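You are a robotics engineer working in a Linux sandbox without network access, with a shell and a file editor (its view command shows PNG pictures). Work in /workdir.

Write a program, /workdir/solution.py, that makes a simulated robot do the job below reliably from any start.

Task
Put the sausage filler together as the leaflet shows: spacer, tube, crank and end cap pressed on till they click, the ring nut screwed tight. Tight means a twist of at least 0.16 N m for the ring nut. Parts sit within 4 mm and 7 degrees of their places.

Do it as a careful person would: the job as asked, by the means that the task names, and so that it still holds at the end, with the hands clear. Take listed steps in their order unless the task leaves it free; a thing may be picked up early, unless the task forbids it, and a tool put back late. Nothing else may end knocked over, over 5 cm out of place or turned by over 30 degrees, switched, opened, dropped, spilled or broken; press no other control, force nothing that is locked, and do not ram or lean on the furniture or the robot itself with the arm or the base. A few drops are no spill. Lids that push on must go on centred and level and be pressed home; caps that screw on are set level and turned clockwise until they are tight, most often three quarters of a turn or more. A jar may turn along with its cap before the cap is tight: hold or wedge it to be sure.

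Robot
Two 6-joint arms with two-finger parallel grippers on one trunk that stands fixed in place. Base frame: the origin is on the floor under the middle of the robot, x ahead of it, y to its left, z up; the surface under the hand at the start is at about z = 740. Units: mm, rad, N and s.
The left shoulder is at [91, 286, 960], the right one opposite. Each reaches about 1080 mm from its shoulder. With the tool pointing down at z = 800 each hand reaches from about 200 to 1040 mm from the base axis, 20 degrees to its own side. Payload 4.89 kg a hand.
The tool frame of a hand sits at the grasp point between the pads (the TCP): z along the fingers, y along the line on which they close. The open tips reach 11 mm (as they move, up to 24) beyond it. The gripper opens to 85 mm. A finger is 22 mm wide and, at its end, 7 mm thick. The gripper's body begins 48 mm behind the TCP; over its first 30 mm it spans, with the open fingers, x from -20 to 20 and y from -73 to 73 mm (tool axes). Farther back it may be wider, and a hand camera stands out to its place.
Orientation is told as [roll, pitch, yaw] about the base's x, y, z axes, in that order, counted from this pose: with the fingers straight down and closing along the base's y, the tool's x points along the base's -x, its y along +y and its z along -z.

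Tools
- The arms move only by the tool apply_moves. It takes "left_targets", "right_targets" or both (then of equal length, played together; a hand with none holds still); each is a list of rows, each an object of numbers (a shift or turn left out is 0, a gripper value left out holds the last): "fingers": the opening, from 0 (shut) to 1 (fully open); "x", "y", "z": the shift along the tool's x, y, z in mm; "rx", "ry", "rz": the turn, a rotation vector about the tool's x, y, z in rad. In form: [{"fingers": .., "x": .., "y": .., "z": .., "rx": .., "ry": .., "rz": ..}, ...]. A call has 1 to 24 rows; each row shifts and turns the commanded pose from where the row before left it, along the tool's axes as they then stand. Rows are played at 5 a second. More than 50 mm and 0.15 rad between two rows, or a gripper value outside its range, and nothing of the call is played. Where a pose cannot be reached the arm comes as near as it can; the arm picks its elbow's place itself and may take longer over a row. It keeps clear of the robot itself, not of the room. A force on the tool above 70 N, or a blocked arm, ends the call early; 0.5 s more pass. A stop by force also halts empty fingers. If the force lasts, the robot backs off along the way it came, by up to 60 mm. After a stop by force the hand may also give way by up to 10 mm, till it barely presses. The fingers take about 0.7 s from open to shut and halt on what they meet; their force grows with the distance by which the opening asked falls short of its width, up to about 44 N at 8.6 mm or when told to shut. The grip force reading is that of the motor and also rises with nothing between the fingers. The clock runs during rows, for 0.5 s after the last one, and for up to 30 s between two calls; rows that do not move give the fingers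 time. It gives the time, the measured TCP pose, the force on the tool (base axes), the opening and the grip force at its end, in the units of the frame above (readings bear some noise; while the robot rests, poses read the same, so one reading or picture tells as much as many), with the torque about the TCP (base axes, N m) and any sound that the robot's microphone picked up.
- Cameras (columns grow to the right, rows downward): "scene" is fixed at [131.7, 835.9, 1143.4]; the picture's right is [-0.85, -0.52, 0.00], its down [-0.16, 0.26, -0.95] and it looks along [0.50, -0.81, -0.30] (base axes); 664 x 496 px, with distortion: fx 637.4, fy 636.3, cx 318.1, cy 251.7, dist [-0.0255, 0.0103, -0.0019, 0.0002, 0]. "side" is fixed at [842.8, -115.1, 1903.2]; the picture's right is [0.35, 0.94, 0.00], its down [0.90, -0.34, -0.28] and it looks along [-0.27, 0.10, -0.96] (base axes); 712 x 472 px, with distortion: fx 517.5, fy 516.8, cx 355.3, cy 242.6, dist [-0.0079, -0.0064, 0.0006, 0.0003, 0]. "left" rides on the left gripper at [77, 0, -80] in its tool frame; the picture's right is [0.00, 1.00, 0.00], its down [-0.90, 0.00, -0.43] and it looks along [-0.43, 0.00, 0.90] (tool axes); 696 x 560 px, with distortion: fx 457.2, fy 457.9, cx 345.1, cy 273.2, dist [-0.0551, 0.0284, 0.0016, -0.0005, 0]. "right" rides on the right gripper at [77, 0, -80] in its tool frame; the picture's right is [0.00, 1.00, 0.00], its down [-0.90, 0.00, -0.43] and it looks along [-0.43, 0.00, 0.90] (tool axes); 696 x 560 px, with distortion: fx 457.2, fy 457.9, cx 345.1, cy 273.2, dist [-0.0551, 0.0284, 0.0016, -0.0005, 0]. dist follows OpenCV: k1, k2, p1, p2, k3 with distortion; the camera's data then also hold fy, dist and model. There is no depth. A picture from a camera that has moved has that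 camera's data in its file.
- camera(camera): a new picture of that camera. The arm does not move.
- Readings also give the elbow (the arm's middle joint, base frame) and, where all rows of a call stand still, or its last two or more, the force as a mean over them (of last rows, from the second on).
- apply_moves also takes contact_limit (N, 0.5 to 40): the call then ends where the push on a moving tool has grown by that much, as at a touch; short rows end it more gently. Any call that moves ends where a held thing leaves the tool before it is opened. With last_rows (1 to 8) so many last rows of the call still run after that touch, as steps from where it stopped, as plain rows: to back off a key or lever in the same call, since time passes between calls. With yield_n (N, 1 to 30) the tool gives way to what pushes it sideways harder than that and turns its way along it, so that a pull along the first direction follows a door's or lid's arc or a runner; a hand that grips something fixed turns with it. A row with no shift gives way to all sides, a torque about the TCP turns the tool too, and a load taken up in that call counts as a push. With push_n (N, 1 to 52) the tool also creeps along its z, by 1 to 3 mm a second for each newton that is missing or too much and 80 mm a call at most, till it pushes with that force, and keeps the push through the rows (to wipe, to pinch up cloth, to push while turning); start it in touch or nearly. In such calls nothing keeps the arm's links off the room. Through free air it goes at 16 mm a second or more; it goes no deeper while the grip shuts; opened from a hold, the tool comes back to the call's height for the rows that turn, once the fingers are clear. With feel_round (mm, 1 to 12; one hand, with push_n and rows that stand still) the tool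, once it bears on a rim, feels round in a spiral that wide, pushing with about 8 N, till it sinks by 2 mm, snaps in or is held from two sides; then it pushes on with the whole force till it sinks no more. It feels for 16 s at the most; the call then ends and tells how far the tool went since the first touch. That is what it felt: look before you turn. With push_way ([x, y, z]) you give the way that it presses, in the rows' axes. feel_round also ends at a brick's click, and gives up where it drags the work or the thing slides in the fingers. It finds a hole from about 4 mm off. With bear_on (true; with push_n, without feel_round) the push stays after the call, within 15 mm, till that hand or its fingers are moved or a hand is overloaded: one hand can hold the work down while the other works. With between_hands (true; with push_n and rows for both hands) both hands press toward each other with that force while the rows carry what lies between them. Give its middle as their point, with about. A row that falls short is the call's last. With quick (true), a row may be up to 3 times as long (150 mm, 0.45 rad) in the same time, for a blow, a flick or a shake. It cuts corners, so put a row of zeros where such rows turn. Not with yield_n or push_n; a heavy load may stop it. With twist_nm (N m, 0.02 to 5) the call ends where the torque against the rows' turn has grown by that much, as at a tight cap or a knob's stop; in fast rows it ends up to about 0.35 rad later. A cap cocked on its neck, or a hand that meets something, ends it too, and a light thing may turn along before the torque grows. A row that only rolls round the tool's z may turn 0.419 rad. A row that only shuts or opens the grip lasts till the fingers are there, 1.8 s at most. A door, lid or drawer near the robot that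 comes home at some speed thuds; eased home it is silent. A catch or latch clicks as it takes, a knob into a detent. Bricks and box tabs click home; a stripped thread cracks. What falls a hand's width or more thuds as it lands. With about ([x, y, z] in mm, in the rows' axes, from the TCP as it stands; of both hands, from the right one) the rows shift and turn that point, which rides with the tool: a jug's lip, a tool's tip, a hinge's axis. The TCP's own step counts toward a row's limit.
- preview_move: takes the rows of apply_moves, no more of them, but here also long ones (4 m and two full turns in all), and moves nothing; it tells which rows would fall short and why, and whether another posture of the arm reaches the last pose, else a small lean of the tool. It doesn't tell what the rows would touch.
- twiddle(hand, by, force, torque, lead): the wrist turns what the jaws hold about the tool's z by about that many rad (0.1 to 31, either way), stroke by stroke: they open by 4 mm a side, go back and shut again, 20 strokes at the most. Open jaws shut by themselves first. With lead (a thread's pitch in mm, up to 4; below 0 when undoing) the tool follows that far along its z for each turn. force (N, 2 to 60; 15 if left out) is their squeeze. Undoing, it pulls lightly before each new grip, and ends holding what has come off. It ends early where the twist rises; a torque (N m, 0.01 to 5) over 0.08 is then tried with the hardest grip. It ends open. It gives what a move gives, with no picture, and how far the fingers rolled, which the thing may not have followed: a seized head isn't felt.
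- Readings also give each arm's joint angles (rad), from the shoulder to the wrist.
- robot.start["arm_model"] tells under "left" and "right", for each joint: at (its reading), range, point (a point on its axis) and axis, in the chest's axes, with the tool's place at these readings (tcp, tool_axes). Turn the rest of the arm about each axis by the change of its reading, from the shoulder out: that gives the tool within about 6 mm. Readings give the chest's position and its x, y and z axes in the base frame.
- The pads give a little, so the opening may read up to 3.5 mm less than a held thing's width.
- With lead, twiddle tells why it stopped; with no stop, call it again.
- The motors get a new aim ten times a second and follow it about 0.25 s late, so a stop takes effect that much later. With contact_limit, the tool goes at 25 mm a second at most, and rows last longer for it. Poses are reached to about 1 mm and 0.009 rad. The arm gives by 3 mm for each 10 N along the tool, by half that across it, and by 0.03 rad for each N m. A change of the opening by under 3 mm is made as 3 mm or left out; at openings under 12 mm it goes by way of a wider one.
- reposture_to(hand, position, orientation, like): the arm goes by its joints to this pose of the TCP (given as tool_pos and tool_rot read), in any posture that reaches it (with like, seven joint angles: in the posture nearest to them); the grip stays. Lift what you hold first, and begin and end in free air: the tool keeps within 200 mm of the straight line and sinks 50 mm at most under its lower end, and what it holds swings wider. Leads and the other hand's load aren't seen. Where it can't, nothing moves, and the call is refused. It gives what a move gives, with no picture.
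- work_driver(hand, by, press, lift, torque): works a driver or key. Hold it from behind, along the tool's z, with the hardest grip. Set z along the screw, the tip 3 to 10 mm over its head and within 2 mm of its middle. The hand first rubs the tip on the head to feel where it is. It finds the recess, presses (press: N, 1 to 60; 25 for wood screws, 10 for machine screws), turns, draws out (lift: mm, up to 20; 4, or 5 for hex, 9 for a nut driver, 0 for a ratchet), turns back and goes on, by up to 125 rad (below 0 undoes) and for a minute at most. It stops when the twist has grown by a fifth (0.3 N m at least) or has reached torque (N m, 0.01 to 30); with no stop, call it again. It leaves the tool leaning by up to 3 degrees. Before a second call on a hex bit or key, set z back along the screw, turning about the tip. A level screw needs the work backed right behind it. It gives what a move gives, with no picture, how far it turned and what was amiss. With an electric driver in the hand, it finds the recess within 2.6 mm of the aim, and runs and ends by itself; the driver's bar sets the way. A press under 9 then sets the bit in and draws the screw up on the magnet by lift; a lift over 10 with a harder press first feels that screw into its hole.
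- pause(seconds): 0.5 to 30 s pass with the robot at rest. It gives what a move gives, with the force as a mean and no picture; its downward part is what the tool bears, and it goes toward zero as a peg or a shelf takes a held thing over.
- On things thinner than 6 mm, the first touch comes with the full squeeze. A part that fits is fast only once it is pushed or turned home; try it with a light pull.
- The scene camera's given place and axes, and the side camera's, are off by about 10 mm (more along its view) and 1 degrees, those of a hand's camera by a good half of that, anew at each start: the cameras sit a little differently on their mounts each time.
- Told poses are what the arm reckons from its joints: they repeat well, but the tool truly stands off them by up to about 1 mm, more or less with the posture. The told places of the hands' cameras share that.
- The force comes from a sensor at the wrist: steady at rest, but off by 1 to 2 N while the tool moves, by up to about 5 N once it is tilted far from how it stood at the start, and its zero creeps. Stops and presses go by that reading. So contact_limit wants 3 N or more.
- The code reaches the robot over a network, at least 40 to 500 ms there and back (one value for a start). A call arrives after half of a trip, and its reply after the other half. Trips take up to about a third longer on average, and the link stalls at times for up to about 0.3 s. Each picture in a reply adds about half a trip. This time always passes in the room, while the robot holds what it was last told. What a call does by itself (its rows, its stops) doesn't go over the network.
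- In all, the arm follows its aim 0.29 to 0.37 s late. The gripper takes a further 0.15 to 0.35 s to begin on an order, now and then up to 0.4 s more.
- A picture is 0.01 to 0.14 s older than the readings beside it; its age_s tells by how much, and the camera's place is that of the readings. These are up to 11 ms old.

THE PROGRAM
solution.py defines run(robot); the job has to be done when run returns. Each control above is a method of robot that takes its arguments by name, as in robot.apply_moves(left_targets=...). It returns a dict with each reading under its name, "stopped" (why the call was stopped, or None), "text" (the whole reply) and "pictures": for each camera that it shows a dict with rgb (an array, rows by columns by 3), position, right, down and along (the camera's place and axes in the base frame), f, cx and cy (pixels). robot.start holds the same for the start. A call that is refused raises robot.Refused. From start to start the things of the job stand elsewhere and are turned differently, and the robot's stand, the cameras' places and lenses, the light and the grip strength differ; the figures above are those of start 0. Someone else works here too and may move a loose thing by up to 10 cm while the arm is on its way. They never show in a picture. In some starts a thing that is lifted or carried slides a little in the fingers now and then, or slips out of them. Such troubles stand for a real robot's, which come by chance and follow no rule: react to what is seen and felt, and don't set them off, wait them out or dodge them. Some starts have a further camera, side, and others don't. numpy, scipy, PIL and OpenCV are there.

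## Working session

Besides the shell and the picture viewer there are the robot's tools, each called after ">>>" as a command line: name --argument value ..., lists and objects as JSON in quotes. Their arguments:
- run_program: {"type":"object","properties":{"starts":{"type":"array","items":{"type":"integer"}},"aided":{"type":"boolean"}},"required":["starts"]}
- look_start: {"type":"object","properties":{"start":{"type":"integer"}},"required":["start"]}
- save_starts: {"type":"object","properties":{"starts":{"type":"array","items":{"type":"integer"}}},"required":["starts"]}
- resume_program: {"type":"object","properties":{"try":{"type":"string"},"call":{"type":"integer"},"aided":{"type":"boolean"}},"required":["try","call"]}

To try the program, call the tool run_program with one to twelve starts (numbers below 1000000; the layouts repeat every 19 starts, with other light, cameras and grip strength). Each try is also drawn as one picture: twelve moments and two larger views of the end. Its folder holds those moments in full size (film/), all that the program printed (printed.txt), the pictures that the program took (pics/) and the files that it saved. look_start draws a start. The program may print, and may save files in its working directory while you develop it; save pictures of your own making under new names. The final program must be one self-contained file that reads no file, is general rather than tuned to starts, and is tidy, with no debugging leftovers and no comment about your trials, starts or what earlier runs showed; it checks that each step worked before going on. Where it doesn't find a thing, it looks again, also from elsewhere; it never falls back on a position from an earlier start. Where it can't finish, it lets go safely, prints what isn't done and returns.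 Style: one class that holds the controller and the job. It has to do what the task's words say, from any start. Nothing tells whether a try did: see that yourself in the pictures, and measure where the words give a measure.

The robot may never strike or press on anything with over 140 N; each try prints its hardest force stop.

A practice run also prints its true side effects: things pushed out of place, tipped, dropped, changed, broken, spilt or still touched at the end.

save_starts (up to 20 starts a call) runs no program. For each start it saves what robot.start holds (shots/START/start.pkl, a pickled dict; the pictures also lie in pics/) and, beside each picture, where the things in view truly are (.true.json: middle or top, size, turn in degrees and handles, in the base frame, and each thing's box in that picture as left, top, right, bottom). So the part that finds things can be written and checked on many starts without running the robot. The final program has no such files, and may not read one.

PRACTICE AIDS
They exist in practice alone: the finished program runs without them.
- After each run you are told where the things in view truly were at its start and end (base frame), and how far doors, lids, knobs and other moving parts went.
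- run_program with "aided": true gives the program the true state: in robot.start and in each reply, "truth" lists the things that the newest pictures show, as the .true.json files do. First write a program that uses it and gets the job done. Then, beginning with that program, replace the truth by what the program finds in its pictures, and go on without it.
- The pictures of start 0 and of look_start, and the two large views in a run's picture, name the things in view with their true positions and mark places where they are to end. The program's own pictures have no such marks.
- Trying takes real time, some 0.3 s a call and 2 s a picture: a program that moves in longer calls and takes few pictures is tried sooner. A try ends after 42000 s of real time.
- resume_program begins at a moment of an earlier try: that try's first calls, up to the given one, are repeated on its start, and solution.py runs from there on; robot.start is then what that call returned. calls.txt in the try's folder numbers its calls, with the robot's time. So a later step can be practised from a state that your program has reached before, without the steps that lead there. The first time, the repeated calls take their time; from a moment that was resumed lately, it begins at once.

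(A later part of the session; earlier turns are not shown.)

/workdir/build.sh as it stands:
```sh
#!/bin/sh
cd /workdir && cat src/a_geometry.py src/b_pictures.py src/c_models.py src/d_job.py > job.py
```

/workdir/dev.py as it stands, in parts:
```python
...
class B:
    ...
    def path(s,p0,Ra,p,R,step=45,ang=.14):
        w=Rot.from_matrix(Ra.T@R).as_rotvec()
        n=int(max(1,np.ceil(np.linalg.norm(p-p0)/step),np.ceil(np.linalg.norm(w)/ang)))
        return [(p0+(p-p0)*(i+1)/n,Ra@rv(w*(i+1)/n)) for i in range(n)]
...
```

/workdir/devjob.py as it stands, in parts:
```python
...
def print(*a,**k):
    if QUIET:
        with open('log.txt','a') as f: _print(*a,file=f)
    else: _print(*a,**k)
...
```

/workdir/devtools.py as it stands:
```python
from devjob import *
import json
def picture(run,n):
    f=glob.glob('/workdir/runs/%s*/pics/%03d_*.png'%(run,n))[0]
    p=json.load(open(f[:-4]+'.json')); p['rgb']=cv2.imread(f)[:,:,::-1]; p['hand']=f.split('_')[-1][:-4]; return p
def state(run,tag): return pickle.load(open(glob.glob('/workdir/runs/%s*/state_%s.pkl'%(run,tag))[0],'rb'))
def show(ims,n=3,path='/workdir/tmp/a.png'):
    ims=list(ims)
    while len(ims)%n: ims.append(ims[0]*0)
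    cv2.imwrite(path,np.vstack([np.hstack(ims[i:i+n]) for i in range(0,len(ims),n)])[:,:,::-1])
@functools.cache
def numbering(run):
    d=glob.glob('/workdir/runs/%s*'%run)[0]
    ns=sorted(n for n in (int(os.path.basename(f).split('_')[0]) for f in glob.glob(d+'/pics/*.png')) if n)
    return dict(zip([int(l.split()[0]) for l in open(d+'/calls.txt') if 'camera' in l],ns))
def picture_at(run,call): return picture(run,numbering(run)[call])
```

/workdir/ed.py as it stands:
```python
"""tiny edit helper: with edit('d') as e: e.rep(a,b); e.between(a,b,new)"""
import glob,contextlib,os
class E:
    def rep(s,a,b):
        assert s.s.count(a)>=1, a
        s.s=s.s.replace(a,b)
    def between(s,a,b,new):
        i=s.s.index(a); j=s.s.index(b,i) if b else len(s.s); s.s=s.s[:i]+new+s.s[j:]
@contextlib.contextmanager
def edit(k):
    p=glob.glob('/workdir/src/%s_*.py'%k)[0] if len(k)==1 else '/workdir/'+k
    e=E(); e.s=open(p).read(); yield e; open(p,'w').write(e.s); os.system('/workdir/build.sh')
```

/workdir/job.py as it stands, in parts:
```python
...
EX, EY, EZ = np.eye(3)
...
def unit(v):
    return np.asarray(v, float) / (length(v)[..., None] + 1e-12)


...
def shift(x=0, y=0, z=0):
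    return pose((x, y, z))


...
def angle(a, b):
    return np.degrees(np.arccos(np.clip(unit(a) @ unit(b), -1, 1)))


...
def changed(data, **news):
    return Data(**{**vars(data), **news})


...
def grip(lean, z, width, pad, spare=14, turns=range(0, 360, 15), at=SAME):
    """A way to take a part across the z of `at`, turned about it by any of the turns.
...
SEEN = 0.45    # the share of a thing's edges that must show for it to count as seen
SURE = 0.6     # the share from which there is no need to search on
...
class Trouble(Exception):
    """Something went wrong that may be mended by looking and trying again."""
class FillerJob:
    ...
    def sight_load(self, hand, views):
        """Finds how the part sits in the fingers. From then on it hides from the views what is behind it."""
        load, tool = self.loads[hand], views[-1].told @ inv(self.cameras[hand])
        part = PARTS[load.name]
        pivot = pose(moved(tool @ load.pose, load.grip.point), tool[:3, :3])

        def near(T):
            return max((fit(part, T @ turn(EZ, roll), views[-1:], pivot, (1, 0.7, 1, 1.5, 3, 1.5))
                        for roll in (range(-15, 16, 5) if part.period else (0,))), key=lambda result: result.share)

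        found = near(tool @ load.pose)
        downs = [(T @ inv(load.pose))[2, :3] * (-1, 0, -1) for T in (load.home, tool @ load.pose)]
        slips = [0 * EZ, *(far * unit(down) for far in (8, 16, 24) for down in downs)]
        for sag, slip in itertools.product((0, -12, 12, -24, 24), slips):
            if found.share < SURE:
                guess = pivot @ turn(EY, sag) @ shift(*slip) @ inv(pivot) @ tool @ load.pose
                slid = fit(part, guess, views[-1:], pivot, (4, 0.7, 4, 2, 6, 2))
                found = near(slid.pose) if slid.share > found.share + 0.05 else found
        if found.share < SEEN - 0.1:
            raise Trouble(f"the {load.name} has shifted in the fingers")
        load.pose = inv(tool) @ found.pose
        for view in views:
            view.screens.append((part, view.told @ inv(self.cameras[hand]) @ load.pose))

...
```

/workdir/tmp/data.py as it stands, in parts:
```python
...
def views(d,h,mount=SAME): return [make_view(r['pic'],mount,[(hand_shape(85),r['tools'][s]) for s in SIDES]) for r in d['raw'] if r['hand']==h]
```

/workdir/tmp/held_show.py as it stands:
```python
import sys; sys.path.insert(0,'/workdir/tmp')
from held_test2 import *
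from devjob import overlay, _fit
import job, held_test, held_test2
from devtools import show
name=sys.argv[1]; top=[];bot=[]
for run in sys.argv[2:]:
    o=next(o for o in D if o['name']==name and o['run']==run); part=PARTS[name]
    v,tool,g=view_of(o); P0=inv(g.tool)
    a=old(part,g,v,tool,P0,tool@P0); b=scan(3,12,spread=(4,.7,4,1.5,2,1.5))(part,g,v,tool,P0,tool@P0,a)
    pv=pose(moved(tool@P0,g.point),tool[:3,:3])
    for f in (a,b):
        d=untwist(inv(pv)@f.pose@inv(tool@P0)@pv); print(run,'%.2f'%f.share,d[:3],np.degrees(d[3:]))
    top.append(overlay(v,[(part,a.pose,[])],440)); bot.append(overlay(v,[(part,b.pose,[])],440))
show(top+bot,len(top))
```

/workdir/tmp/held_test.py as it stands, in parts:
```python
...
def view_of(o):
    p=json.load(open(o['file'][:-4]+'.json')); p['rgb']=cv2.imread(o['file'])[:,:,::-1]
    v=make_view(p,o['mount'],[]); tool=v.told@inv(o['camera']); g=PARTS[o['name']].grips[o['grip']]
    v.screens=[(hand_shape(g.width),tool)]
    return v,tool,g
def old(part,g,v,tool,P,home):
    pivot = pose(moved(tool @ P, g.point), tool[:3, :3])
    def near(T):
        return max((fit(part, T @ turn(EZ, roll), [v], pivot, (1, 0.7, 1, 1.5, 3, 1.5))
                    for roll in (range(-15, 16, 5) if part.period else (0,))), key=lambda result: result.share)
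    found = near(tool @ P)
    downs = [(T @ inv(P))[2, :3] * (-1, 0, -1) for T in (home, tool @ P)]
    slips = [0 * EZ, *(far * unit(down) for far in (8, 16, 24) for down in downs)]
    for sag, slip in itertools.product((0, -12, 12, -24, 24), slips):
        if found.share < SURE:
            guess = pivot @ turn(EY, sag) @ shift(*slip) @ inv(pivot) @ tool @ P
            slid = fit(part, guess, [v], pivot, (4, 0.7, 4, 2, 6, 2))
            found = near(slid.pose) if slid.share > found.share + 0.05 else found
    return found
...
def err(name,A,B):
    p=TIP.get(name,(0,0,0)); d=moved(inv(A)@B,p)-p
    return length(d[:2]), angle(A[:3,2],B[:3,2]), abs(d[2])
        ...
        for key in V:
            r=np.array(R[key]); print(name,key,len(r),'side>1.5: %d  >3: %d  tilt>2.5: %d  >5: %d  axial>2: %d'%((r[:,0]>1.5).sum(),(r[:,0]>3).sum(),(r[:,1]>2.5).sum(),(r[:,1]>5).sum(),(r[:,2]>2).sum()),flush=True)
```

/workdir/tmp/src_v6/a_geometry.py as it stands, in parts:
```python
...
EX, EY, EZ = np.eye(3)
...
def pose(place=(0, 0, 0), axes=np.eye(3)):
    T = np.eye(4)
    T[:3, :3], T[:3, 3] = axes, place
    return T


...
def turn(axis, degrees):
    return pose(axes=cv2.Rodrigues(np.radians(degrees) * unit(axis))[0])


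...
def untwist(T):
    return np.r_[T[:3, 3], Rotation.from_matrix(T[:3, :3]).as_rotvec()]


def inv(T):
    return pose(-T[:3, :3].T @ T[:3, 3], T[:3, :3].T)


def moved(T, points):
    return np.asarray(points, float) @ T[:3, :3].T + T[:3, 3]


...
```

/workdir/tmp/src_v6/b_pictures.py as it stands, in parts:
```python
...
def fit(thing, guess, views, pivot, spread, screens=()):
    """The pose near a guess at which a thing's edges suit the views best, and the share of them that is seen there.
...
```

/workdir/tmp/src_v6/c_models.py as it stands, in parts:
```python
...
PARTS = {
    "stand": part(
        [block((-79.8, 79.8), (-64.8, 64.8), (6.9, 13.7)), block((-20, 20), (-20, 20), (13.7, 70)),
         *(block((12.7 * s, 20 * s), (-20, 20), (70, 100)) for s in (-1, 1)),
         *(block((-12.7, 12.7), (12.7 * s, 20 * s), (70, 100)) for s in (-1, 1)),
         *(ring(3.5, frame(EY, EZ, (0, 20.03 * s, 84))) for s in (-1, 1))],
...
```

```bash
cd /workdir && cat > tmp/held_land.py <<'EOF'
import sys; sys.path.insert(0,'/workdir/tmp')
from held_test2 import *
name=sys.argv[1]; part=PARTS[name]
S=[o for o in D if o['name']==name]
for o in S[int(sys.argv[2]):int(sys.argv[3])]:
    v,tool,g=view_of(o); P0=inv(g.tool); pv=pose(moved(tool@P0,g.point),tool[:3,:3])
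    a=fit(part,tool@P0,[v],pv,(3,.7,3,1.5,3,1.5))
    L=[]
    for sag in np.arange(-16,16.1,1.5):
        f=fit(part,pv@turn(EY,sag)@inv(pv)@a.pose,[v],pv,(4,.7,4,1.5,1.5,1.5))
        d=untwist(inv(pv)@f.pose@inv(tool@P0)@pv); L.append((np.degrees(d[4]),f.share))
    print(o['run'][:13].ljust(13),o['grip'],' '.join('%.0f:%02.0f'%(x,100*s) for x,s in L),flush=True)
EOF
(./py tmp/held_land.py barrel 0 9 > tmp/h1.txt &) ; ./py tmp/held_land.py barrel 9 18 > tmp/h2.txt; sleep 5; cat tmp/h1.txt tmp/h2.txt;  ./py tmp/held_show.py barrel 059_start86 059_start84 067_start113
```

```text
059_start84   24 -17:52 -16:47 -12:51 -12:50 -11:55 -9:57 -8:59 -6:63 -4:67 -3:73 -1:76 -1:76 0:79 0:79 0:78 3:62 4:57 6:53 8:48 14:47 14:48 14:46
059_start86   41 -14:65 -12:65 -11:69 -10:71 -9:73 -9:73 -6:71 -2:71 -2:73 -0:73 -0:73 2:73 3:71 4:70 5:68 8:66 10:65 11:64 12:62 14:57 15:55 16:52
059_start87   36 -16:59 -13:57 -15:50 -11:58 -9:61 -8:65 -6:66 -4:70 -2:72 0:84 0:84 0:84 1:84 1:83 3:67 7:63 8:62 11:63 13:65 13:68 14:69 16:65
059_start88   24 -15:54 -12:60 -11:61 -10:61 -9:59 -7:61 -6:66 -4:68 -2:72 1:84 1:85 1:84 1:84 1:84 4:70 5:66 7:60 8:55 13:35 17:58 16:49 16:54
059_start89   24 -15:43 -11:47 -11:58 -10:56 -9:51 -7:56 -6:57 -4:61 -3:64 -1:69 0:75 2:81 2:81 2:81 2:81 7:54 6:58 9:52 11:38 11:44 16:41 16:42
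059_start90   24 -16:52 -12:59 -11:60 -11:60 -9:61 -8:61 -7:61 -3:71 -3:71 0:84 0:84 0:84 0:84 0:83 4:69 5:68 6:65 8:58 9:51 15:50 15:50 15:48
059_start91   24 -14:44 -10:47 -9:50 -9:51 -7:55 -6:55 -4:59 -2:61 -1:71 1:74 2:81 2:82 2:81 2:81 5:68 6:62 8:57 11:51 15:49 15:51 16:57 16:50
059_start92   24 -16:55 -14:52 -12:56 -10:56 -9:57 -7:60 -5:66 -4:68 -2:71 -1:73 1:79 1:79 1:79 1:78 4:68 5:64 8:51 8:53 12:45 16:53 16:54 16:55
060_start100  24 -14:44 -11:50 -11:49 -9:52 -8:55 -7:54 -6:53 -3:64 -1:70 0:75 2:83 2:83 2:83 2:82 5:70 6:66 8:59 9:55 16:60 15:49 15:50 16:50
060_start93   47 -17:53 -14:56 -11:66 -11:66 -9:66 -8:68 -7:70 -6:71 -2:76 -0:83 -0:83 0:84 0:83 0:83 7:66 8:70 8:71 9:72 10:68 12:71 14:69 15:69
060_start94   47 -16:55 -14:53 -13:55 -12:59 -10:60 -8:64 -7:65 -5:70 -4:70 -0:77 -0:78 -0:78 -0:78 0:77 6:67 7:69 7:69 8:66 10:61 13:64 16:65 16:65
060_start95   24 -16:55 -12:61 -12:62 -11:63 -9:58 -8:58 -6:62 -4:65 -3:69 0:83 0:83 0:84 0:83 0:83 3:71 5:66 6:58 13:47 14:48 14:49 14:46 16:53
060_start96   24 -15:56 -12:60 -12:60 -10:58 -9:61 -7:60 -5:64 -4:66 -2:74 -1:78 1:83 1:83 1:82 1:82 3:65 5:57 6:54 10:49 14:47 14:48 14:46 16:51
060_start97   36 -16:56 -15:57 -13:59 -12:52 -9:62 -8:65 -6:68 -5:69 -2:72 0:84 0:84 0:85 0:84 1:81 1:72 7:62 9:64 12:70 12:70 13:75 13:74 13:72
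060_start98   47 -16:50 -14:55 -13:55 -11:58 -10:46 -10:50 -6:61 -5:63 -2:67 -2:69 0:75 0:75 0:75 1:71 6:61 8:63 8:63 9:61 11:58 13:56 13:55 15:51
060_start99   24 -12:66 -12:67 -11:63 -11:64 -9:65 -9:65 -6:72 -3:77 -2:77 0:85 0:85 0:85 1:86 1:85 4:69 6:67 6:69 8:63 13:42 11:53 16:44 16:51
065_start1000 24 -16:47 -13:54 -13:55 -11:55 -9:59 -8:58 -6:60 -5:64 -3:71 -2:76 -0:83 -0:83 -0:83 0:83 3:70 4:63 8:54 9:51 9:49 14:52 13:38 17:43
065_start1008 24 -16:60 -14:58 -12:67 -11:64 -11:61 -9:62 -7:65 -4:73 -3:73 0:85 0:85 0:85 0:85 2:69 4:68 5:67 6:62 8:52 9:51 14:52 14:50 15:44
059_start86 0.68 [-2.77 -0.11  0.03] [ 10.78   2.99 -10.44]
059_start86 0.75 [-4.9  -0.18 -1.62] [ 23.89  -6.52 -19.24]
059_start84 0.76 [ 0.05  0.42 -0.23] [ 0.47 -1.26  0.2 ]
059_start84 0.79 [ 0.56  0.43 -0.22] [0.48 0.1  0.18]
067_start113 0.81 [-19.11   0.71  15.9 ] [-1.08  0.59 -1.55]
067_start113 0.81 [-19.11   0.71  15.9 ] [-1.08  0.59 -1.55]
```

View /workdir/tmp/a.png

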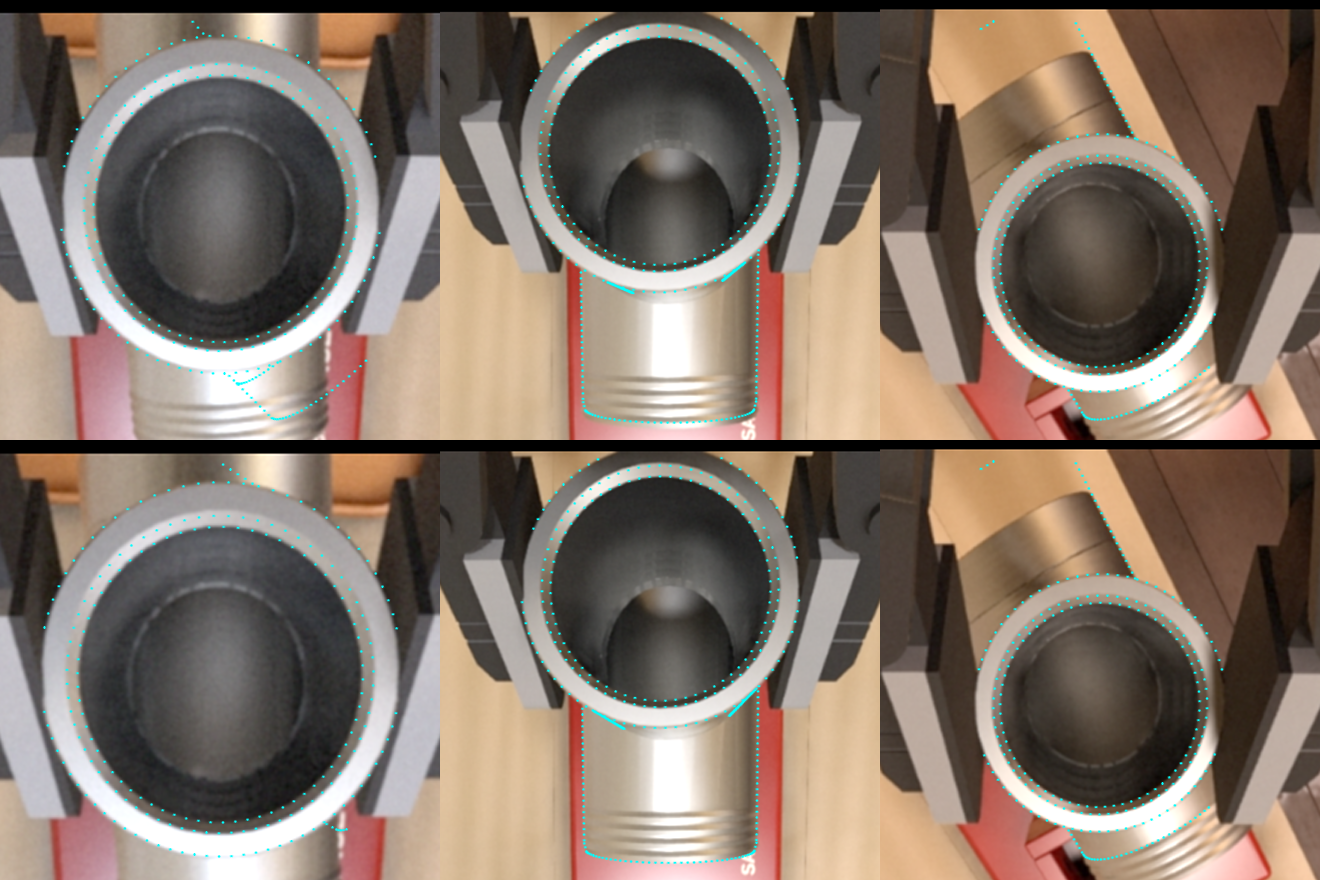

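```bash
cd /workdir && cat > tmp/e1.py <<'EOF'
from ed import *
with edit('d') as e:
    e.rep('''        def near(T):
            return max((fit(part, T @ turn(EZ, roll), views[-1:], pivot, (1, 0.7, 1, 1.5, 3, 1.5))
                        for roll in (range(-15, 16, 5) if part.period else (0,))), key=lambda result: result.share)

        found = near(tool @ load.pose)
''','''        def best(guesses, spread):
            return max((fit(part, T, views[-1:], pivot, spread) for T in guesses), key=lambda result: result.share)

        def near(T):
            rolls = range(-15, 16, 5) if part.period else (0,)
            return best([T @ turn(EZ, roll) for roll in rolls], (1, 0.7, 1, 1.5, 3, 1.5))

        def sagged(T, sag, slip=()):
            return pivot @ turn(EY, sag) @ shift(*slip) @ inv(pivot) @ T

        found = near(tool @ load.pose)
''')
    e.rep('''        slips = [0 * EZ, *(far * unit(down) for far in (8, 16, 24) for down in downs)]''','''        slips = [(), *(far * unit(down) for far in (8, 16, 24) for down in downs)]''')
    e.rep('''                guess = pivot @ turn(EY, sag) @ shift(*slip) @ inv(pivot) @ tool @ load.pose
                slid = fit(part, guess, views[-1:], pivot, (4, 0.7, 4, 2, 6, 2))
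                found = near(slid.pose) if slid.share > found.share + 0.05 else found
''','''                slid = best([sagged(tool @ load.pose, sag, slip)], (4, 0.7, 4, 2, 6, 2))
                found = near(slid.pose) if slid.share > found.share + 0.05 else found
        for _ in range(3):    # the edges near the fingers fit almost as well at a wrong tilt
            slid = best([sagged(found.pose, sag) for sag in range(-12, 13, 3)], (4, 0.7, 4, 1.5, 2, 1.5))
            if slid.share < found.share + 0.02:
                break
            found = slid
''')
EOF
./py tmp/e1.py && ./build.sh && awk 'length>120' job.py; cat > tmp/held_test3.py <<'EOF'
import sys; sys.path.insert(0,'/workdir/tmp')
from held_test import *
def new(name,g,v,tool,P,o):
    load=Data(name=name,grip=g,pose=P,home=tool@P); me=Data(loads={'h':load},cameras={'h':o['camera']})
    w=changed(v,screens=list(v.screens))
    try: FillerJob.sight_load(me,'h',[w])
    except Trouble: print('  trouble',o['run'])
    v.maps=w.maps
    return tool@load.pose
names=sys.argv[3:]; A,B=map(int,sys.argv[1:3]); rng=np.random.default_rng(2)
for name in names:
    part=PARTS[name]; S=[o for o in D if o['name']==name and not (name=='barrel' and o['run'] in('059_start86','067_start113','067_start105'))]; R=[]; t0=time.time()
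    for o in S[A:B]:
        v,tool,g=view_of(o); P0=inv(g.tool)
        a=old(part,g,v,tool,P0,tool@P0); ref=new(name,g,v,tool,P0,o)
        e=err(name,a.pose,ref)
        if e[0]>0.7 or e[1]>2.1 or e[2]>1.5: print('  differs',o['run'],'%.2f'%a.share,np.array(e))
        if a.share<0.55: continue
        for k in range(1):
            sag=rng.choice([-1,1])*rng.uniform(2,11); s=rng.normal(size=3)*(2,0,2)
            pv=pose(moved(ref,g.point),tool[:3,:3])
            P=inv(tool)@pv@turn(EY,sag)@shift(*s)@inv(pv)@ref
            R.append(err(name,ref,new(name,g,v,tool,P,o)))
            if R[-1][0]>2: print('  miss',o['run'],'%.1f'%sag,s,np.array(R[-1]))
    r=np.array(R); print(name,len(r),'side>1.5: %d  >3: %d  tilt>2.5: %d  >5: %d  axial>2: %d'%((r[:,0]>1.5).sum(),(r[:,0]>3).sum(),(r[:,1]>2.5).sum(),(r[:,1]>5).sum(),(r[:,2]>2).sum()),'%.0fs'%(time.time()-t0),flush=True)
EOF
(./py tmp/held_test3.py 0 40 barrel "lock pin" auger spacer tube > tmp/h1.txt 2>&1 &) ; ./py tmp/held_test3.py 0 40 crank "ring nut" "thrust collar" "end cap" hopper pusher > tmp/h2.txt 2>&1; for i in $(seq 90); do pgrep -f held_test3 >/dev/null || break; sleep 10; done; cat tmp/h1.txt tmp/h2.txt
```

```text
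  differs 059_start84 0.76 [2.96 1.36 0.48]
  miss 059_start87 -8.6 [-0.65  0.    0.56] [5.97 2.44 0.35]
  differs 059_start89 0.75 [3.2  1.44 0.49]
  miss 060_start94 7.5 [-1.53 -0.   -1.13] [2.28 1.37 0.42]
  miss 060_start97 -10.8 [ 4.75  0.   -0.56] [11.26  5.17  0.22]
  miss 065_start102 -9.1 [-0.21 -0.   -0.27] [4.39 1.34 0.38]
  miss 065_start1032 -2.4 [ 0.31 -0.   -0.44] [3.18 1.49 0.34]
  miss 067_start112 6.0 [ 1.45  0.   -1.34] [4.63 2.36 0.4 ]
  miss 072_start121 -3.8 [ 0.4  -0.    0.71] [2.8  1.32 0.07]
barrel 33 side>1.5: 7  >3: 5  tilt>2.5: 1  >5: 1  axial>2: 0 136s
lock pin 36 side>1.5: 0  >3: 0  tilt>2.5: 0  >5: 0  axial>2: 0 43s
  miss 065_start1018 7.6 [ 0.66 -0.   -1.14] [3.39 1.4  0.1 ]
  differs 072_start123 0.67 [5.18 2.   0.67]
auger 36 side>1.5: 1  >3: 1  tilt>2.5: 1  >5: 0  axial>2: 1 67s
spacer 36 side>1.5: 0  >3: 0  tilt>2.5: 0  >5: 0  axial>2: 0 55s
tube 37 side>1.5: 0  >3: 0  tilt>2.5: 0  >5: 0  axial>2: 0 60s
  differs 059_start86 0.56 [0.47 2.46 0.67]
  differs 059_start91 0.39 [1.05 4.74 2.11]
  differs 059_start92 0.61 [0.6  2.14 1.36]
  differs 060_start95 0.67 [0.49 2.17 1.33]
  differs 060_start96 0.68 [0.5  2.08 1.56]
  differs 065_start1000 0.62 [0.53 2.29 1.96]
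  differs 065_start1018 0.46 [0.14 2.24 1.1 ]
  differs 072_start119 0.69 [0.73 2.28 1.77]
crank 28 side>1.5: 0  >3: 0  tilt>2.5: 2  >5: 0  axial>2: 4 117s
  differs 060_start93 0.63 [2.94 5.66 1.85]
  differs 060_start94 0.71 [2.75 5.39 2.61]
  differs 060_start97 0.70 [0.97 2.19 0.22]
  differs 065_start1008 0.76 [2.23 6.13 0.37]
  differs 065_start102 0.71 [1.93 5.88 0.34]
  differs 065_start99 0.75 [2.24 5.85 0.46]
  miss 067_start105 10.5 [-3.17  0.    0.18] [ 4.25 10.62  0.28]
  differs 067_start106 0.73 [0.73 1.46 0.3 ]
  differs 067_start111 0.72 [2.06 5.92 0.7 ]
  miss 067_start111 4.6 [-1.53 -0.    3.72] [2.29 6.28 0.63]
  differs 067_start112 0.69 [1.99 3.83 1.67]
  differs 067_start114 0.64 [2.04 3.96 0.77]
  differs 072_start123 0.67 [2.51 5.61 0.44]
ring nut 36 side>1.5: 4  >3: 1  tilt>2.5: 4  >5: 2  axial>2: 0 54s
  differs 060_start99 0.66 [0.28 2.13 0.93]
  differs 065_start1008 0.71 [0.31 0.34 1.78]
thrust collar 34 side>1.5: 0  >3: 0  tilt>2.5: 0  >5: 0  axial>2: 1 39s
  differs 060_start100 0.65 [0.64 2.28 0.13]
  differs 065_start1000 0.59 [0.67 2.46 0.44]
  differs 067_start114 0.61 [0.64 2.31 0.1 ]
  differs 072_start121 0.59 [0.63 2.28 0.27]
end cap 33 side>1.5: 0  >3: 0  tilt>2.5: 3  >5: 1  axial>2: 0 58s
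  differs 067_start110 0.63 [1.02 0.78 1.41]
hopper 33 side>1.5: 0  >3: 0  tilt>2.5: 0  >5: 0  axial>2: 0 79s
  miss 060_start97 8.9 [-3.15 -0.   -2.  ] [2.91 4.69 7.67]
  differs 065_start1018 0.69 [0.51 0.31 1.52]
  differs 067_start105 0.66 [1.02 1.07 0.55]
  differs 072_start121 0.66 [1.17 1.57 2.43]
  miss 072_start121 9.4 [5.05 0.   0.61] [4.5  5.8  3.68]
pusher 33 side>1.5: 2  >3: 1  tilt>2.5: 2  >5: 1  axial>2: 2 46s
```

```bash
cd /workdir && ./py tmp/held_show.py "ring nut" 065_start1008 065_start102 065_start99; (./py tmp/held_land.py "ring nut" 16 24 > tmp/h1.txt &) ; ./py tmp/held_land.py "ring nut" 0 8 > tmp/h2.txt; sleep 3; cat tmp/h1.txt tmp/h2.txt
```

```text
065_start1008 0.76 [-0.71  0.21  0.24] [ 0.26 -0.91  0.27]
065_start1008 0.80 [0.27 0.14 1.8 ] [0.23 5.22 0.21]
065_start102 0.71 [-0.22 -0.02 -0.49] [-0.07  0.27 -0.07]
065_start102 0.71 [-0.22 -0.02 -0.49] [-0.07  0.27 -0.07]
065_start99 0.75 [-0.51 -0.07  0.2 ] [-0.14 -0.87 -0.14]
065_start99 0.79 [ 0.42 -0.13  1.85] [-0.39  4.96 -0.35]
065_start1000 0 -13:49 -12:53 -10:58 -8:63 -7:65 -6:68 -4:70 -3:72 -2:74 0:77 1:78 2:78 3:78 4:76 6:76 8:76 9:76 10:76 12:74 13:75 15:75 16:74
065_start1008 0 -16:49 -14:53 -12:62 -11:66 -9:70 -8:71 -7:75 -5:77 -4:78 -4:78 -2:78 -1:77 0:76 2:78 4:80 5:80 7:81 8:80 10:80 11:79 12:76 13:71
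065_start1018 0 -16:41 -15:44 -12:48 -11:58 -9:62 -8:65 -7:67 -5:70 -4:72 -3:74 -2:74 -1:74 1:72 2:72 4:73 5:73 7:73 8:73 9:74 11:71 12:69 13:63
065_start102  0 -16:42 -13:46 -12:56 -11:59 -9:63 -7:66 -7:68 -5:71 -4:72 -3:73 -2:73 -0:71 1:70 3:71 5:72 6:73 7:72 9:71 10:72 11:71 12:67 14:64
065_start103  0 -15:41 -14:45 -12:52 -10:58 -9:62 -8:65 -6:69 -5:72 -4:73 -2:75 -1:77 -0:76 1:75 3:74 4:72 6:73 8:73 9:73 10:71 12:71 13:71 14:68
065_start1032 0 -16:47 -14:51 -13:56 -12:64 -10:65 -8:69 -7:72 -6:75 -5:75 -4:76 -3:76 -1:75 0:73 2:74 4:76 5:76 6:75 8:71 9:71 11:69 12:68 13:65
065_start1042 0 -15:46 -13:49 -12:51 -11:61 -9:64 -7:67 -6:70 -5:71 -3:73 -2:75 -2:76 -0:76 1:77 3:76 4:74 6:75 7:75 9:73 10:75 12:75 13:73 14:70
065_start99   0 -17:43 -14:45 -12:51 -11:62 -9:65 -8:67 -6:69 -5:70 -4:72 -3:75 -2:75 -1:75 1:76 3:78 4:78 5:79 7:76 8:77 9:75 11:74 12:71 13:66
059_start84   0 -16:40 -14:47 -11:57 -10:61 -9:65 -8:68 -7:69 -5:70 -4:73 -3:75 -1:77 -1:77 1:75 3:73 5:74 6:76 7:77 9:76 10:76 11:75 13:74 13:73
059_start86   0 -15:44 -14:47 -12:53 -11:55 -9:64 -7:68 -7:70 -5:74 -4:75 -2:76 -1:77 -1:76 0:74 3:73 4:74 6:76 7:76 9:77 10:77 11:77 11:76 13:73
059_start87   0 -16:43 -13:49 -12:52 -10:59 -9:64 -7:69 -6:72 -4:75 -3:75 -2:77 -1:76 -0:76 1:75 2:73 5:72 6:74 8:75 9:76 10:77 12:76 13:75 14:69
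059_start88   0 -14:47 -13:53 -12:57 -10:66 -8:69 -7:71 -6:73 -4:75 -3:76 -2:77 -1:78 0:79 2:79 3:78 5:78 6:79 8:79 9:77 11:78 12:77 13:76 14:75
059_start89   0 -16:46 -13:50 -11:62 -10:66 -8:69 -7:71 -6:74 -5:77 -3:79 -2:80 -1:80 -0:80 1:79 3:78 4:76 6:77 7:77 9:77 10:77 12:76 13:76 14:74
059_start90   0 -15:49 -13:53 -12:63 -11:66 -9:69 -7:72 -6:74 -5:75 -4:77 -3:77 -2:77 -0:77 1:77 3:78 4:79 6:79 7:78 8:77 10:77 11:76 13:72 14:69
059_start91   0 -17:40 -14:44 -12:51 -10:60 -9:63 -8:65 -6:69 -5:71 -4:73 -3:73 -1:75 -0:75 1:74 2:74 4:74 5:74 7:73 9:73 10:75 11:76 12:76 13:73
059_start92   0 -16:42 -14:47 -12:51 -10:61 -9:65 -7:65 -6:67 -5:70 -4:71 -3:73 -2:72 -0:72 1:73 3:72 4:73 6:72 7:71 9:72 10:71 11:69 12:65 14:61
```

View /workdir/tmp/a.png

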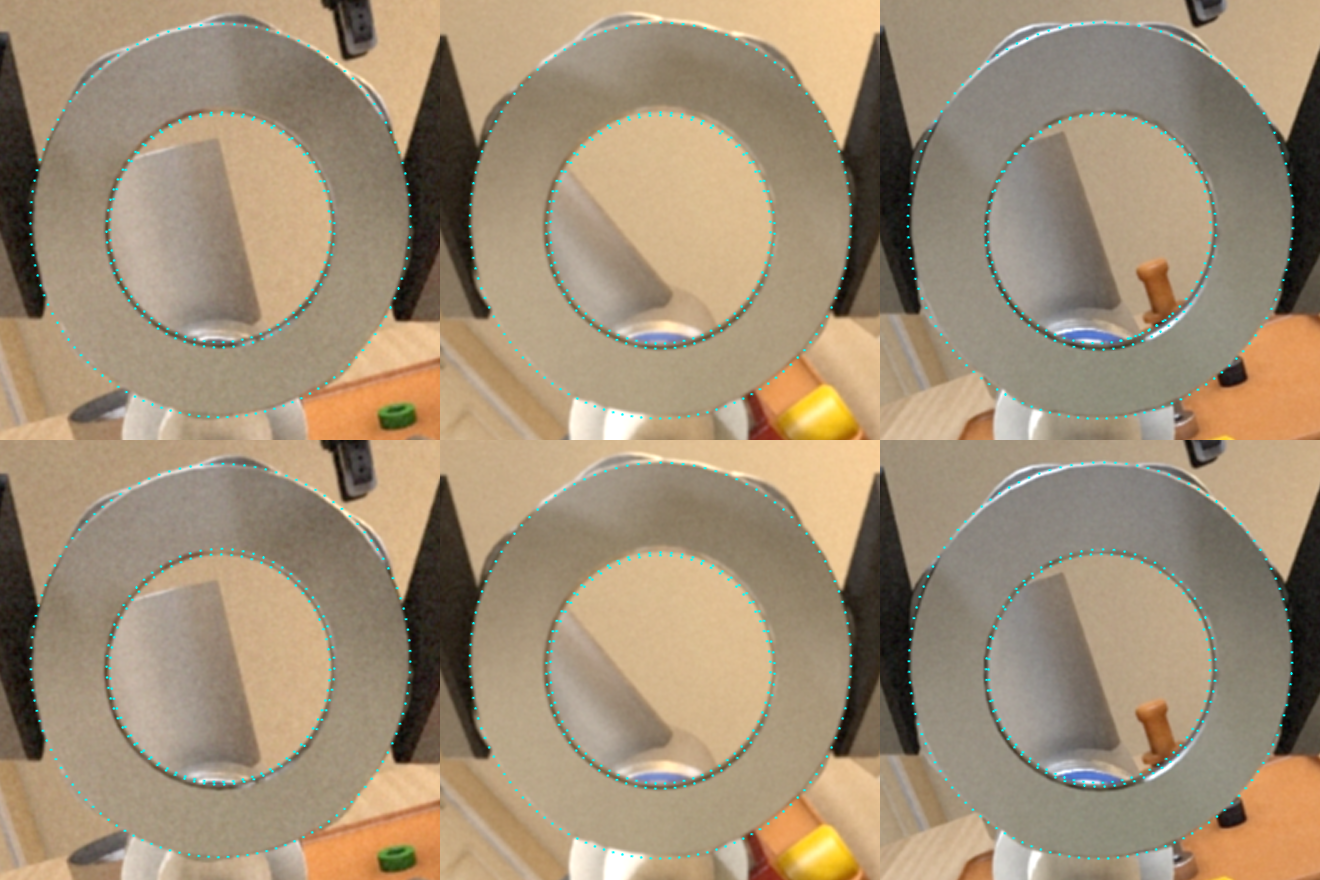

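```bash
cd /workdir && cat > tmp/e2.py <<'EOF'
from ed import *
with edit('d') as e:
    e.between('''        def best(guesses, spread):''','''        if found.share < SEEN - 0.1:
            raise Trouble(f"the {load.name} has shifted''','''        def worth(result):
            """A ring looks much the same at any small tilt, so a new tilt has to fit clearly better."""
            return result.share - 0.01 * min(angle(result.pose[:3, 2], held[:3, 2]), 5)

        def best(guesses, spread):
            return max((fit(part, T, views[-1:], pivot, spread) for T in guesses), key=worth)

        def near(T):
            rolls = range(-15, 16, 5) if part.period else (0,)
            return best([T @ turn(EZ, roll) for roll in rolls], (1, 0.7, 1, 1.5, 3, 1.5))

        def sagged(T, sag, slip=()):
            return pivot @ turn(EY, sag) @ shift(*slip) @ inv(pivot) @ T

        found = near(held)
        downs = [(T @ inv(load.pose))[2, :3] * (-1, 0, -1) for T in (load.home, held)]
        slips = [(), *(far * unit(down) for far in (8, 16, 24) for down in downs)]
        for sag, slip in itertools.product((0, -12, 12, -24, 24), slips):
            if found.share < SURE:
                slid = best([sagged(held, sag, slip)], (4, 0.7, 4, 2, 6, 2))
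                found = near(slid.pose) if slid.share > found.share + 0.05 else found
        for step in (3, 3, 1):
            slid = best([sagged(found.pose, step * k) for k in range(-4, 5)], (4, 0.7, 4, 1.5, 2, 1.5))
            found = slid if worth(slid) > worth(found) + 0.01 else found
''')
    e.rep('''        part = PARTS[load.name]
        pivot = pose(moved(tool @ load.pose, load.grip.point), tool[:3, :3])
''','''        part, held = PARTS[load.name], tool @ load.pose
        pivot = pose(moved(held, load.grip.point), tool[:3, :3])
''')
EOF
cat ed.py | head -30; ./py tmp/e2.py && ./build.sh && awk 'length>120' job.py; grep -n -A42 "def sight_load" job.py
```

```text
"""tiny edit helper: with edit('d') as e: e.rep(a,b); e.between(a,b,new)"""
import glob,contextlib,os
class E:
    def rep(s,a,b):
        assert s.s.count(a)>=1, a
        s.s=s.s.replace(a,b)
    def between(s,a,b,new):
        i=s.s.index(a); j=s.s.index(b,i) if b else len(s.s); s.s=s.s[:i]+new+s.s[j:]
@contextlib.contextmanager
def edit(k):
    p=glob.glob('/workdir/src/%s_*.py'%k)[0] if len(k)==1 else '/workdir/'+k
    e=E(); e.s=open(p).read(); yield e; open(p,'w').write(e.s); os.system('/workdir/build.sh')
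1179:    def sight_load(self, hand, views):
1180-        """Finds how the part sits in the fingers. From then on it hides from the views what is behind it."""
1181-        load, tool = self.loads[hand], views[-1].told @ inv(self.cameras[hand])
1182-        part, held = PARTS[load.name], tool @ load.pose
1183-        pivot = pose(moved(held, load.grip.point), tool[:3, :3])
1184-
1185-        def worth(result):
1186-            """A ring looks much the same at any small tilt, so a new tilt has to fit clearly better."""
1187-            return result.share - 0.01 * min(angle(result.pose[:3, 2], held[:3, 2]), 5)
1188-
1189-        def best(guesses, spread):
1190-            return max((fit(part, T, views[-1:], pivot, spread) for T in guesses), key=worth)
1191-
1192-        def near(T):
1193-            rolls = range(-15, 16, 5) if part.period else (0,)
1194-            return best([T @ turn(EZ, roll) for roll in rolls], (1, 0.7, 1, 1.5, 3, 1.5))
1195-
1196-        def sagged(T, sag, slip=()):
1197-            return pivot @ turn(EY, sag) @ shift(*slip) @ inv(pivot) @ T
1198-
1199-        found = near(held)
1200-        downs = [(T @ inv(load.pose))[2, :3] * (-1, 0, -1) for T in (load.home, held)]
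1201-        slips = [(), *(far * unit(down) for far in (8, 16, 24) for down in downs)]
1202-        for sag, slip in itertools.product((0, -12, 12, -24, 24), slips):
1203-            if found.share < SURE:
1204-                slid = best([sagged(held, sag, slip)], (4, 0.7, 4, 2, 6, 2))
1205-                found = near(slid.pose) if slid.share > found.share + 0.05 else found
1206-        for step in (3, 3, 1):
1207-            slid = best([sagged(found.pose, step * k) for k in range(-4, 5)], (4, 0.7, 4, 1.5, 2, 1.5))
1208-            found = slid if worth(slid) > worth(found) + 0.01 else found
1209-        if found.share < SEEN - 0.1:
1210-            raise Trouble(f"the {load.name} has shifted in the fingers")
1211-        load.pose = inv(tool) @ found.pose
1212-        for view in views:
1213-            view.screens.append((part, view.told @ inv(self.cameras[hand]) @ load.pose))
1214-
1215-    # ------------------------------------------------------------ taking and leaving
1216-
1217-    def grip_strains(self, hand, name, T, grips):
1218-        """How cramped each of the grips is for a part at pose T, on the way in and as the fingers shut."""
1219-        costs = np.full(len(grips), np.inf)
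1220-        downward = [i for i, g in enumerate(grips) if T[2] @ g.tool[:, 2] < -0.3]
1221-        for width, opening in {(grips[i].width, grips[i].opening) for i in downward}:
```

```bash
cd /workdir && cat > tmp/e3.py <<'EOF'
from ed import *
s=open('/workdir/tmp/held_test3.py').read()
s=s.replace("print('  miss',o['run'],'%.1f'%sag,s,np.array(R[-1]))","print('  miss',o['run'],o['grip'],'%.1f'%sag,s,np.array(R[-1]),'shares %.2f %.2f'%tuple(fit(part,T,[v],pv,(.01,)*6).share for T in (ref,res)))")
s=s.replace("R.append(err(name,ref,new(name,g,v,tool,P,o)))","res=new(name,g,v,tool,P,o); R.append(err(name,ref,res))")
open('/workdir/tmp/held_test3.py','w').write(s)
EOF
./py tmp/e3.py; (./py tmp/held_test3.py 0 40 barrel auger > tmp/h1.txt 2>&1 &) ; ./py tmp/held_test3.py 0 40 "ring nut" "end cap" pusher > tmp/h2.txt 2>&1; for i in $(seq 20); do pgrep -f held_test3 >/dev/null || break; sleep 10; done; cat tmp/h1.txt tmp/h2.txt
```

```text
  differs 059_start84 0.76 [2.96 1.36 0.48]
  miss 059_start87 36 -8.6 [-0.65  0.    0.56] [17.48  8.07  0.83] shares 0.84 0.68
  differs 059_start89 0.75 [3.2  1.44 0.49]
  miss 060_start94 47 7.5 [-1.53 -0.   -1.13] [13.15  6.35  1.05] shares 0.78 0.68
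  miss 060_start97 36 -10.8 [ 4.75  0.   -0.56] [11.26  5.17  0.22] shares 0.84 0.69
  miss 065_start102 47 -9.1 [-0.21 -0.   -0.27] [4.39 1.34 0.38] shares 0.83 0.74
  miss 065_start1032 41 -2.4 [ 0.31 -0.   -0.44] [3.18 1.49 0.34] shares 0.84 0.83
  miss 067_start112 41 6.0 [ 1.45  0.   -1.34] [7.66 3.73 0.54] shares 0.81 0.77
  miss 072_start121 41 -3.8 [ 0.4  -0.    0.71] [2.8  1.32 0.07] shares 0.84 0.84
barrel 33 side>1.5: 7  >3: 6  tilt>2.5: 4  >5: 3  axial>2: 0 202s
  differs 072_start123 0.67 [4.79 1.7  0.8 ]
auger 36 side>1.5: 0  >3: 0  tilt>2.5: 0  >5: 0  axial>2: 0 100s
  miss 059_start84 0 4.7 [-0.83 -0.    3.6 ] [3.2  7.94 1.24] shares 0.77 0.77
  miss 059_start88 0 5.8 [-0.2   0.   -1.21] [2.78 6.72 0.8 ] shares 0.78 0.79
  differs 059_start90 0.77 [1.42 2.66 1.21]
  differs 059_start91 0.74 [0.61 0.7  1.6 ]
  miss 059_start92 0 8.1 [1.44 0.   0.57] [3.56 8.54 0.07] shares 0.73 0.70
  miss 060_start100 0 7.3 [-2.26 -0.    0.49] [2.8  7.21 1.2 ] shares 0.77 0.76
  differs 060_start93 0.63 [2.94 5.66 1.85]
  miss 060_start93 0 7.5 [-1.53 -0.   -1.13] [2.63 6.21 0.83] shares 0.72 0.73
  differs 060_start94 0.71 [2.24 4.24 2.62]
  differs 060_start97 0.70 [0.87 2.86 0.1 ]
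  differs 060_start99 0.76 [0.87 2.   1.02]
  miss 065_start1008 0 8.2 [ 0.71  0.   -0.55] [2.64 7.03 0.26] shares 0.76 0.80
  differs 065_start1018 0.73 [1.03 2.08 1.03]
  miss 065_start102 0 9.4 [ 0.38  0.   -1.67] [3.37 9.27 0.52] shares 0.72 0.72
  miss 065_start1042 0 7.5 [-0.53  0.    1.82] [3.02 7.55 0.43] shares 0.76 0.74
  differs 067_start106 0.73 [1.19 2.48 0.47]
  miss 067_start110 0 6.0 [ 1.45  0.   -1.34] [2.14 5.66 0.22] shares 0.77 0.75
  miss 067_start111 0 5.7 [-2.7  -0.   -0.18] [2.1  6.04 0.39] shares 0.74 0.74
  differs 067_start112 0.69 [1.99 3.83 1.67]
  differs 067_start114 0.64 [2.04 3.96 0.77]
  miss 072_start116 0 10.7 [-1.8   0.   -0.58] [3.64 9.47 0.18] shares 0.74 0.74
  miss 072_start121 0 7.6 [-0.63  0.    1.5 ] [3.19 7.66 0.91] shares 0.78 0.79
  differs 072_start123 0.67 [1.02 3.26 0.1 ]
ring nut 36 side>1.5: 15  >3: 6  tilt>2.5: 22  >5: 14  axial>2: 0 100s
  miss 059_start84 0 8.6 [ 1.5 -0.  -0.5] [2.2  8.24 0.07] shares 0.61 0.58
  differs 060_start100 0.65 [0.64 2.28 0.13]
  miss 065_start1018 0 10.5 [-3.17  0.    0.18] [ 2.91 10.8   0.09] shares 0.64 0.60
  differs 072_start121 0.59 [0.63 2.28 0.27]
end cap 33 side>1.5: 5  >3: 0  tilt>2.5: 11  >5: 5  axial>2: 2 82s
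  differs 065_start1018 0.69 [0.51 0.31 1.52]
  differs 067_start105 0.66 [1.02 1.07 0.55]
pusher 33 side>1.5: 0  >3: 0  tilt>2.5: 0  >5: 0  axial>2: 3 85s
```

```bash
cd /workdir && cat > tmp/e4.py <<'EOF'
from ed import *
with edit('d') as e:
    e.rep('''        for step in (3, 3, 1):
            slid = best([sagged(found.pose, step * k) for k in range(-4, 5)], (4, 0.7, 4, 1.5, 2, 1.5))
            found = slid if worth(slid) > worth(found) + 0.01 else found
''','''        for step in (3, 3, 1):
            slid = best([sagged(T, step * k) for T in (held, found.pose) for k in range(-4, 5)], (4, 1, 4, 1.5, 2, 1.5))
            if worth(slid) > worth(found) + 0.01:
                found = max(slid, near(slid.pose), key=worth)
''')
EOF
./py tmp/e4.py; awk 'length>120' job.py; (./py tmp/held_test3.py 0 17 barrel > tmp/h1.txt 2>&1 &) ; ./py tmp/held_test3.py 17 40 barrel > tmp/h2.txt 2>&1; for i in $(seq 20); do pgrep -f held_test3 >/dev/null || break; sleep 10; done; cat tmp/h1.txt tmp/h2.txt
```

```text
  differs 059_start84 0.76 [2.96 1.36 0.48]
  differs 059_start89 0.75 [3.14 1.41 0.5 ]
barrel 17 side>1.5: 0  >3: 0  tilt>2.5: 0  >5: 0  axial>2: 0 180s
  miss 065_start1032 41 5.8 [-0.2   0.   -1.21] [6.42 2.96 0.93] shares 0.84 0.84
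  miss 067_start112 41 6.7 [ 2.65 -0.    2.26] [2.74 1.28 0.14] shares 0.81 0.81
  miss 072_start121 41 -9.5 [-2.13 -0.   -4.87] [2.86 1.33 0.15] shares 0.84 0.84
barrel 16 side>1.5: 3  >3: 1  tilt>2.5: 1  >5: 0  axial>2: 0 165s
```

```bash
cd /workdir && sed -i 's/for step in (3, 3, 1):/for step in (3, 1):/' src/d_job.py && ./build.sh && cat > tmp/e5.py <<'EOF'
import pickle
D=pickle.load(open('tmp/held.pkl','rb'))
for o in D:
    if o['name']=='barrel' and o['grip']==41: o['grip']=47
pickle.dump(D,open('tmp/held.pkl','wb'))
EOF
./py tmp/e5.py; (./py tmp/held_test3.py 0 40 barrel "lock pin" tube > tmp/h1.txt 2>&1 &) ; ./py tmp/held_test3.py 0 40 auger spacer crank hopper > tmp/h2.txt 2>&1; for i in $(seq 8); do pgrep -f held_test3 >/dev/null || break; sleep 10; done; cat tmp/h1.txt tmp/h2.txt
```

```text
Still running in the background as job /tmp/bash_jobs.1000/6f1ce139b0a3 (pid 24688).
```

```bash
cd /workdir && cat tmp/h1.txt tmp/h2.txt
```

```text
  differs 059_start84 0.76 [2.96 1.36 0.48]
  differs 059_start89 0.75 [3.14 1.41 0.5 ]
barrel 33 side>1.5: 0  >3: 0  tilt>2.5: 0  >5: 0  axial>2: 0 236s
lock pin 36 side>1.5: 0  >3: 0  tilt>2.5: 0  >5: 0  axial>2: 0 93s
tube 37 side>1.5: 0  >3: 0  tilt>2.5: 0  >5: 0  axial>2: 0 118s
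  differs 072_start123 0.67 [4.56 1.64 0.73]
  miss 072_start123 0 3.4 [-0.17 -0.   -1.61] [4.92 2.29 0.15] shares 0.71 0.69
auger 36 side>1.5: 1  >3: 1  tilt>2.5: 0  >5: 0  axial>2: 0 122s
spacer 36 side>1.5: 0  >3: 0  tilt>2.5: 0  >5: 0  axial>2: 0 124s
  differs 059_start86 0.56 [1.14 1.44 1.95]
  differs 059_start91 0.39 [0.53 2.29 3.36]
  differs 060_start100 0.76 [0.66 1.88 1.6 ]
  differs 065_start1008 0.66 [0.5  0.61 1.52]
  differs 065_start1018 0.46 [0.76 1.47 2.28]
  differs 065_start102 0.74 [0.61 2.01 1.93]
  differs 065_start1032 0.65 [0.52 2.39 1.2 ]
  differs 072_start119 0.69 [0.74 2.29 1.79]
crank 28 side>1.5: 1  >3: 0  tilt>2.5: 7  >5: 0  axial>2: 6 175s
  differs 067_start110 0.63 [1.37 0.89 1.82]
hopper 33 side>1.5: 0  >3: 0  tilt>2.5: 0  >5: 0  axial>2: 0 177s
```

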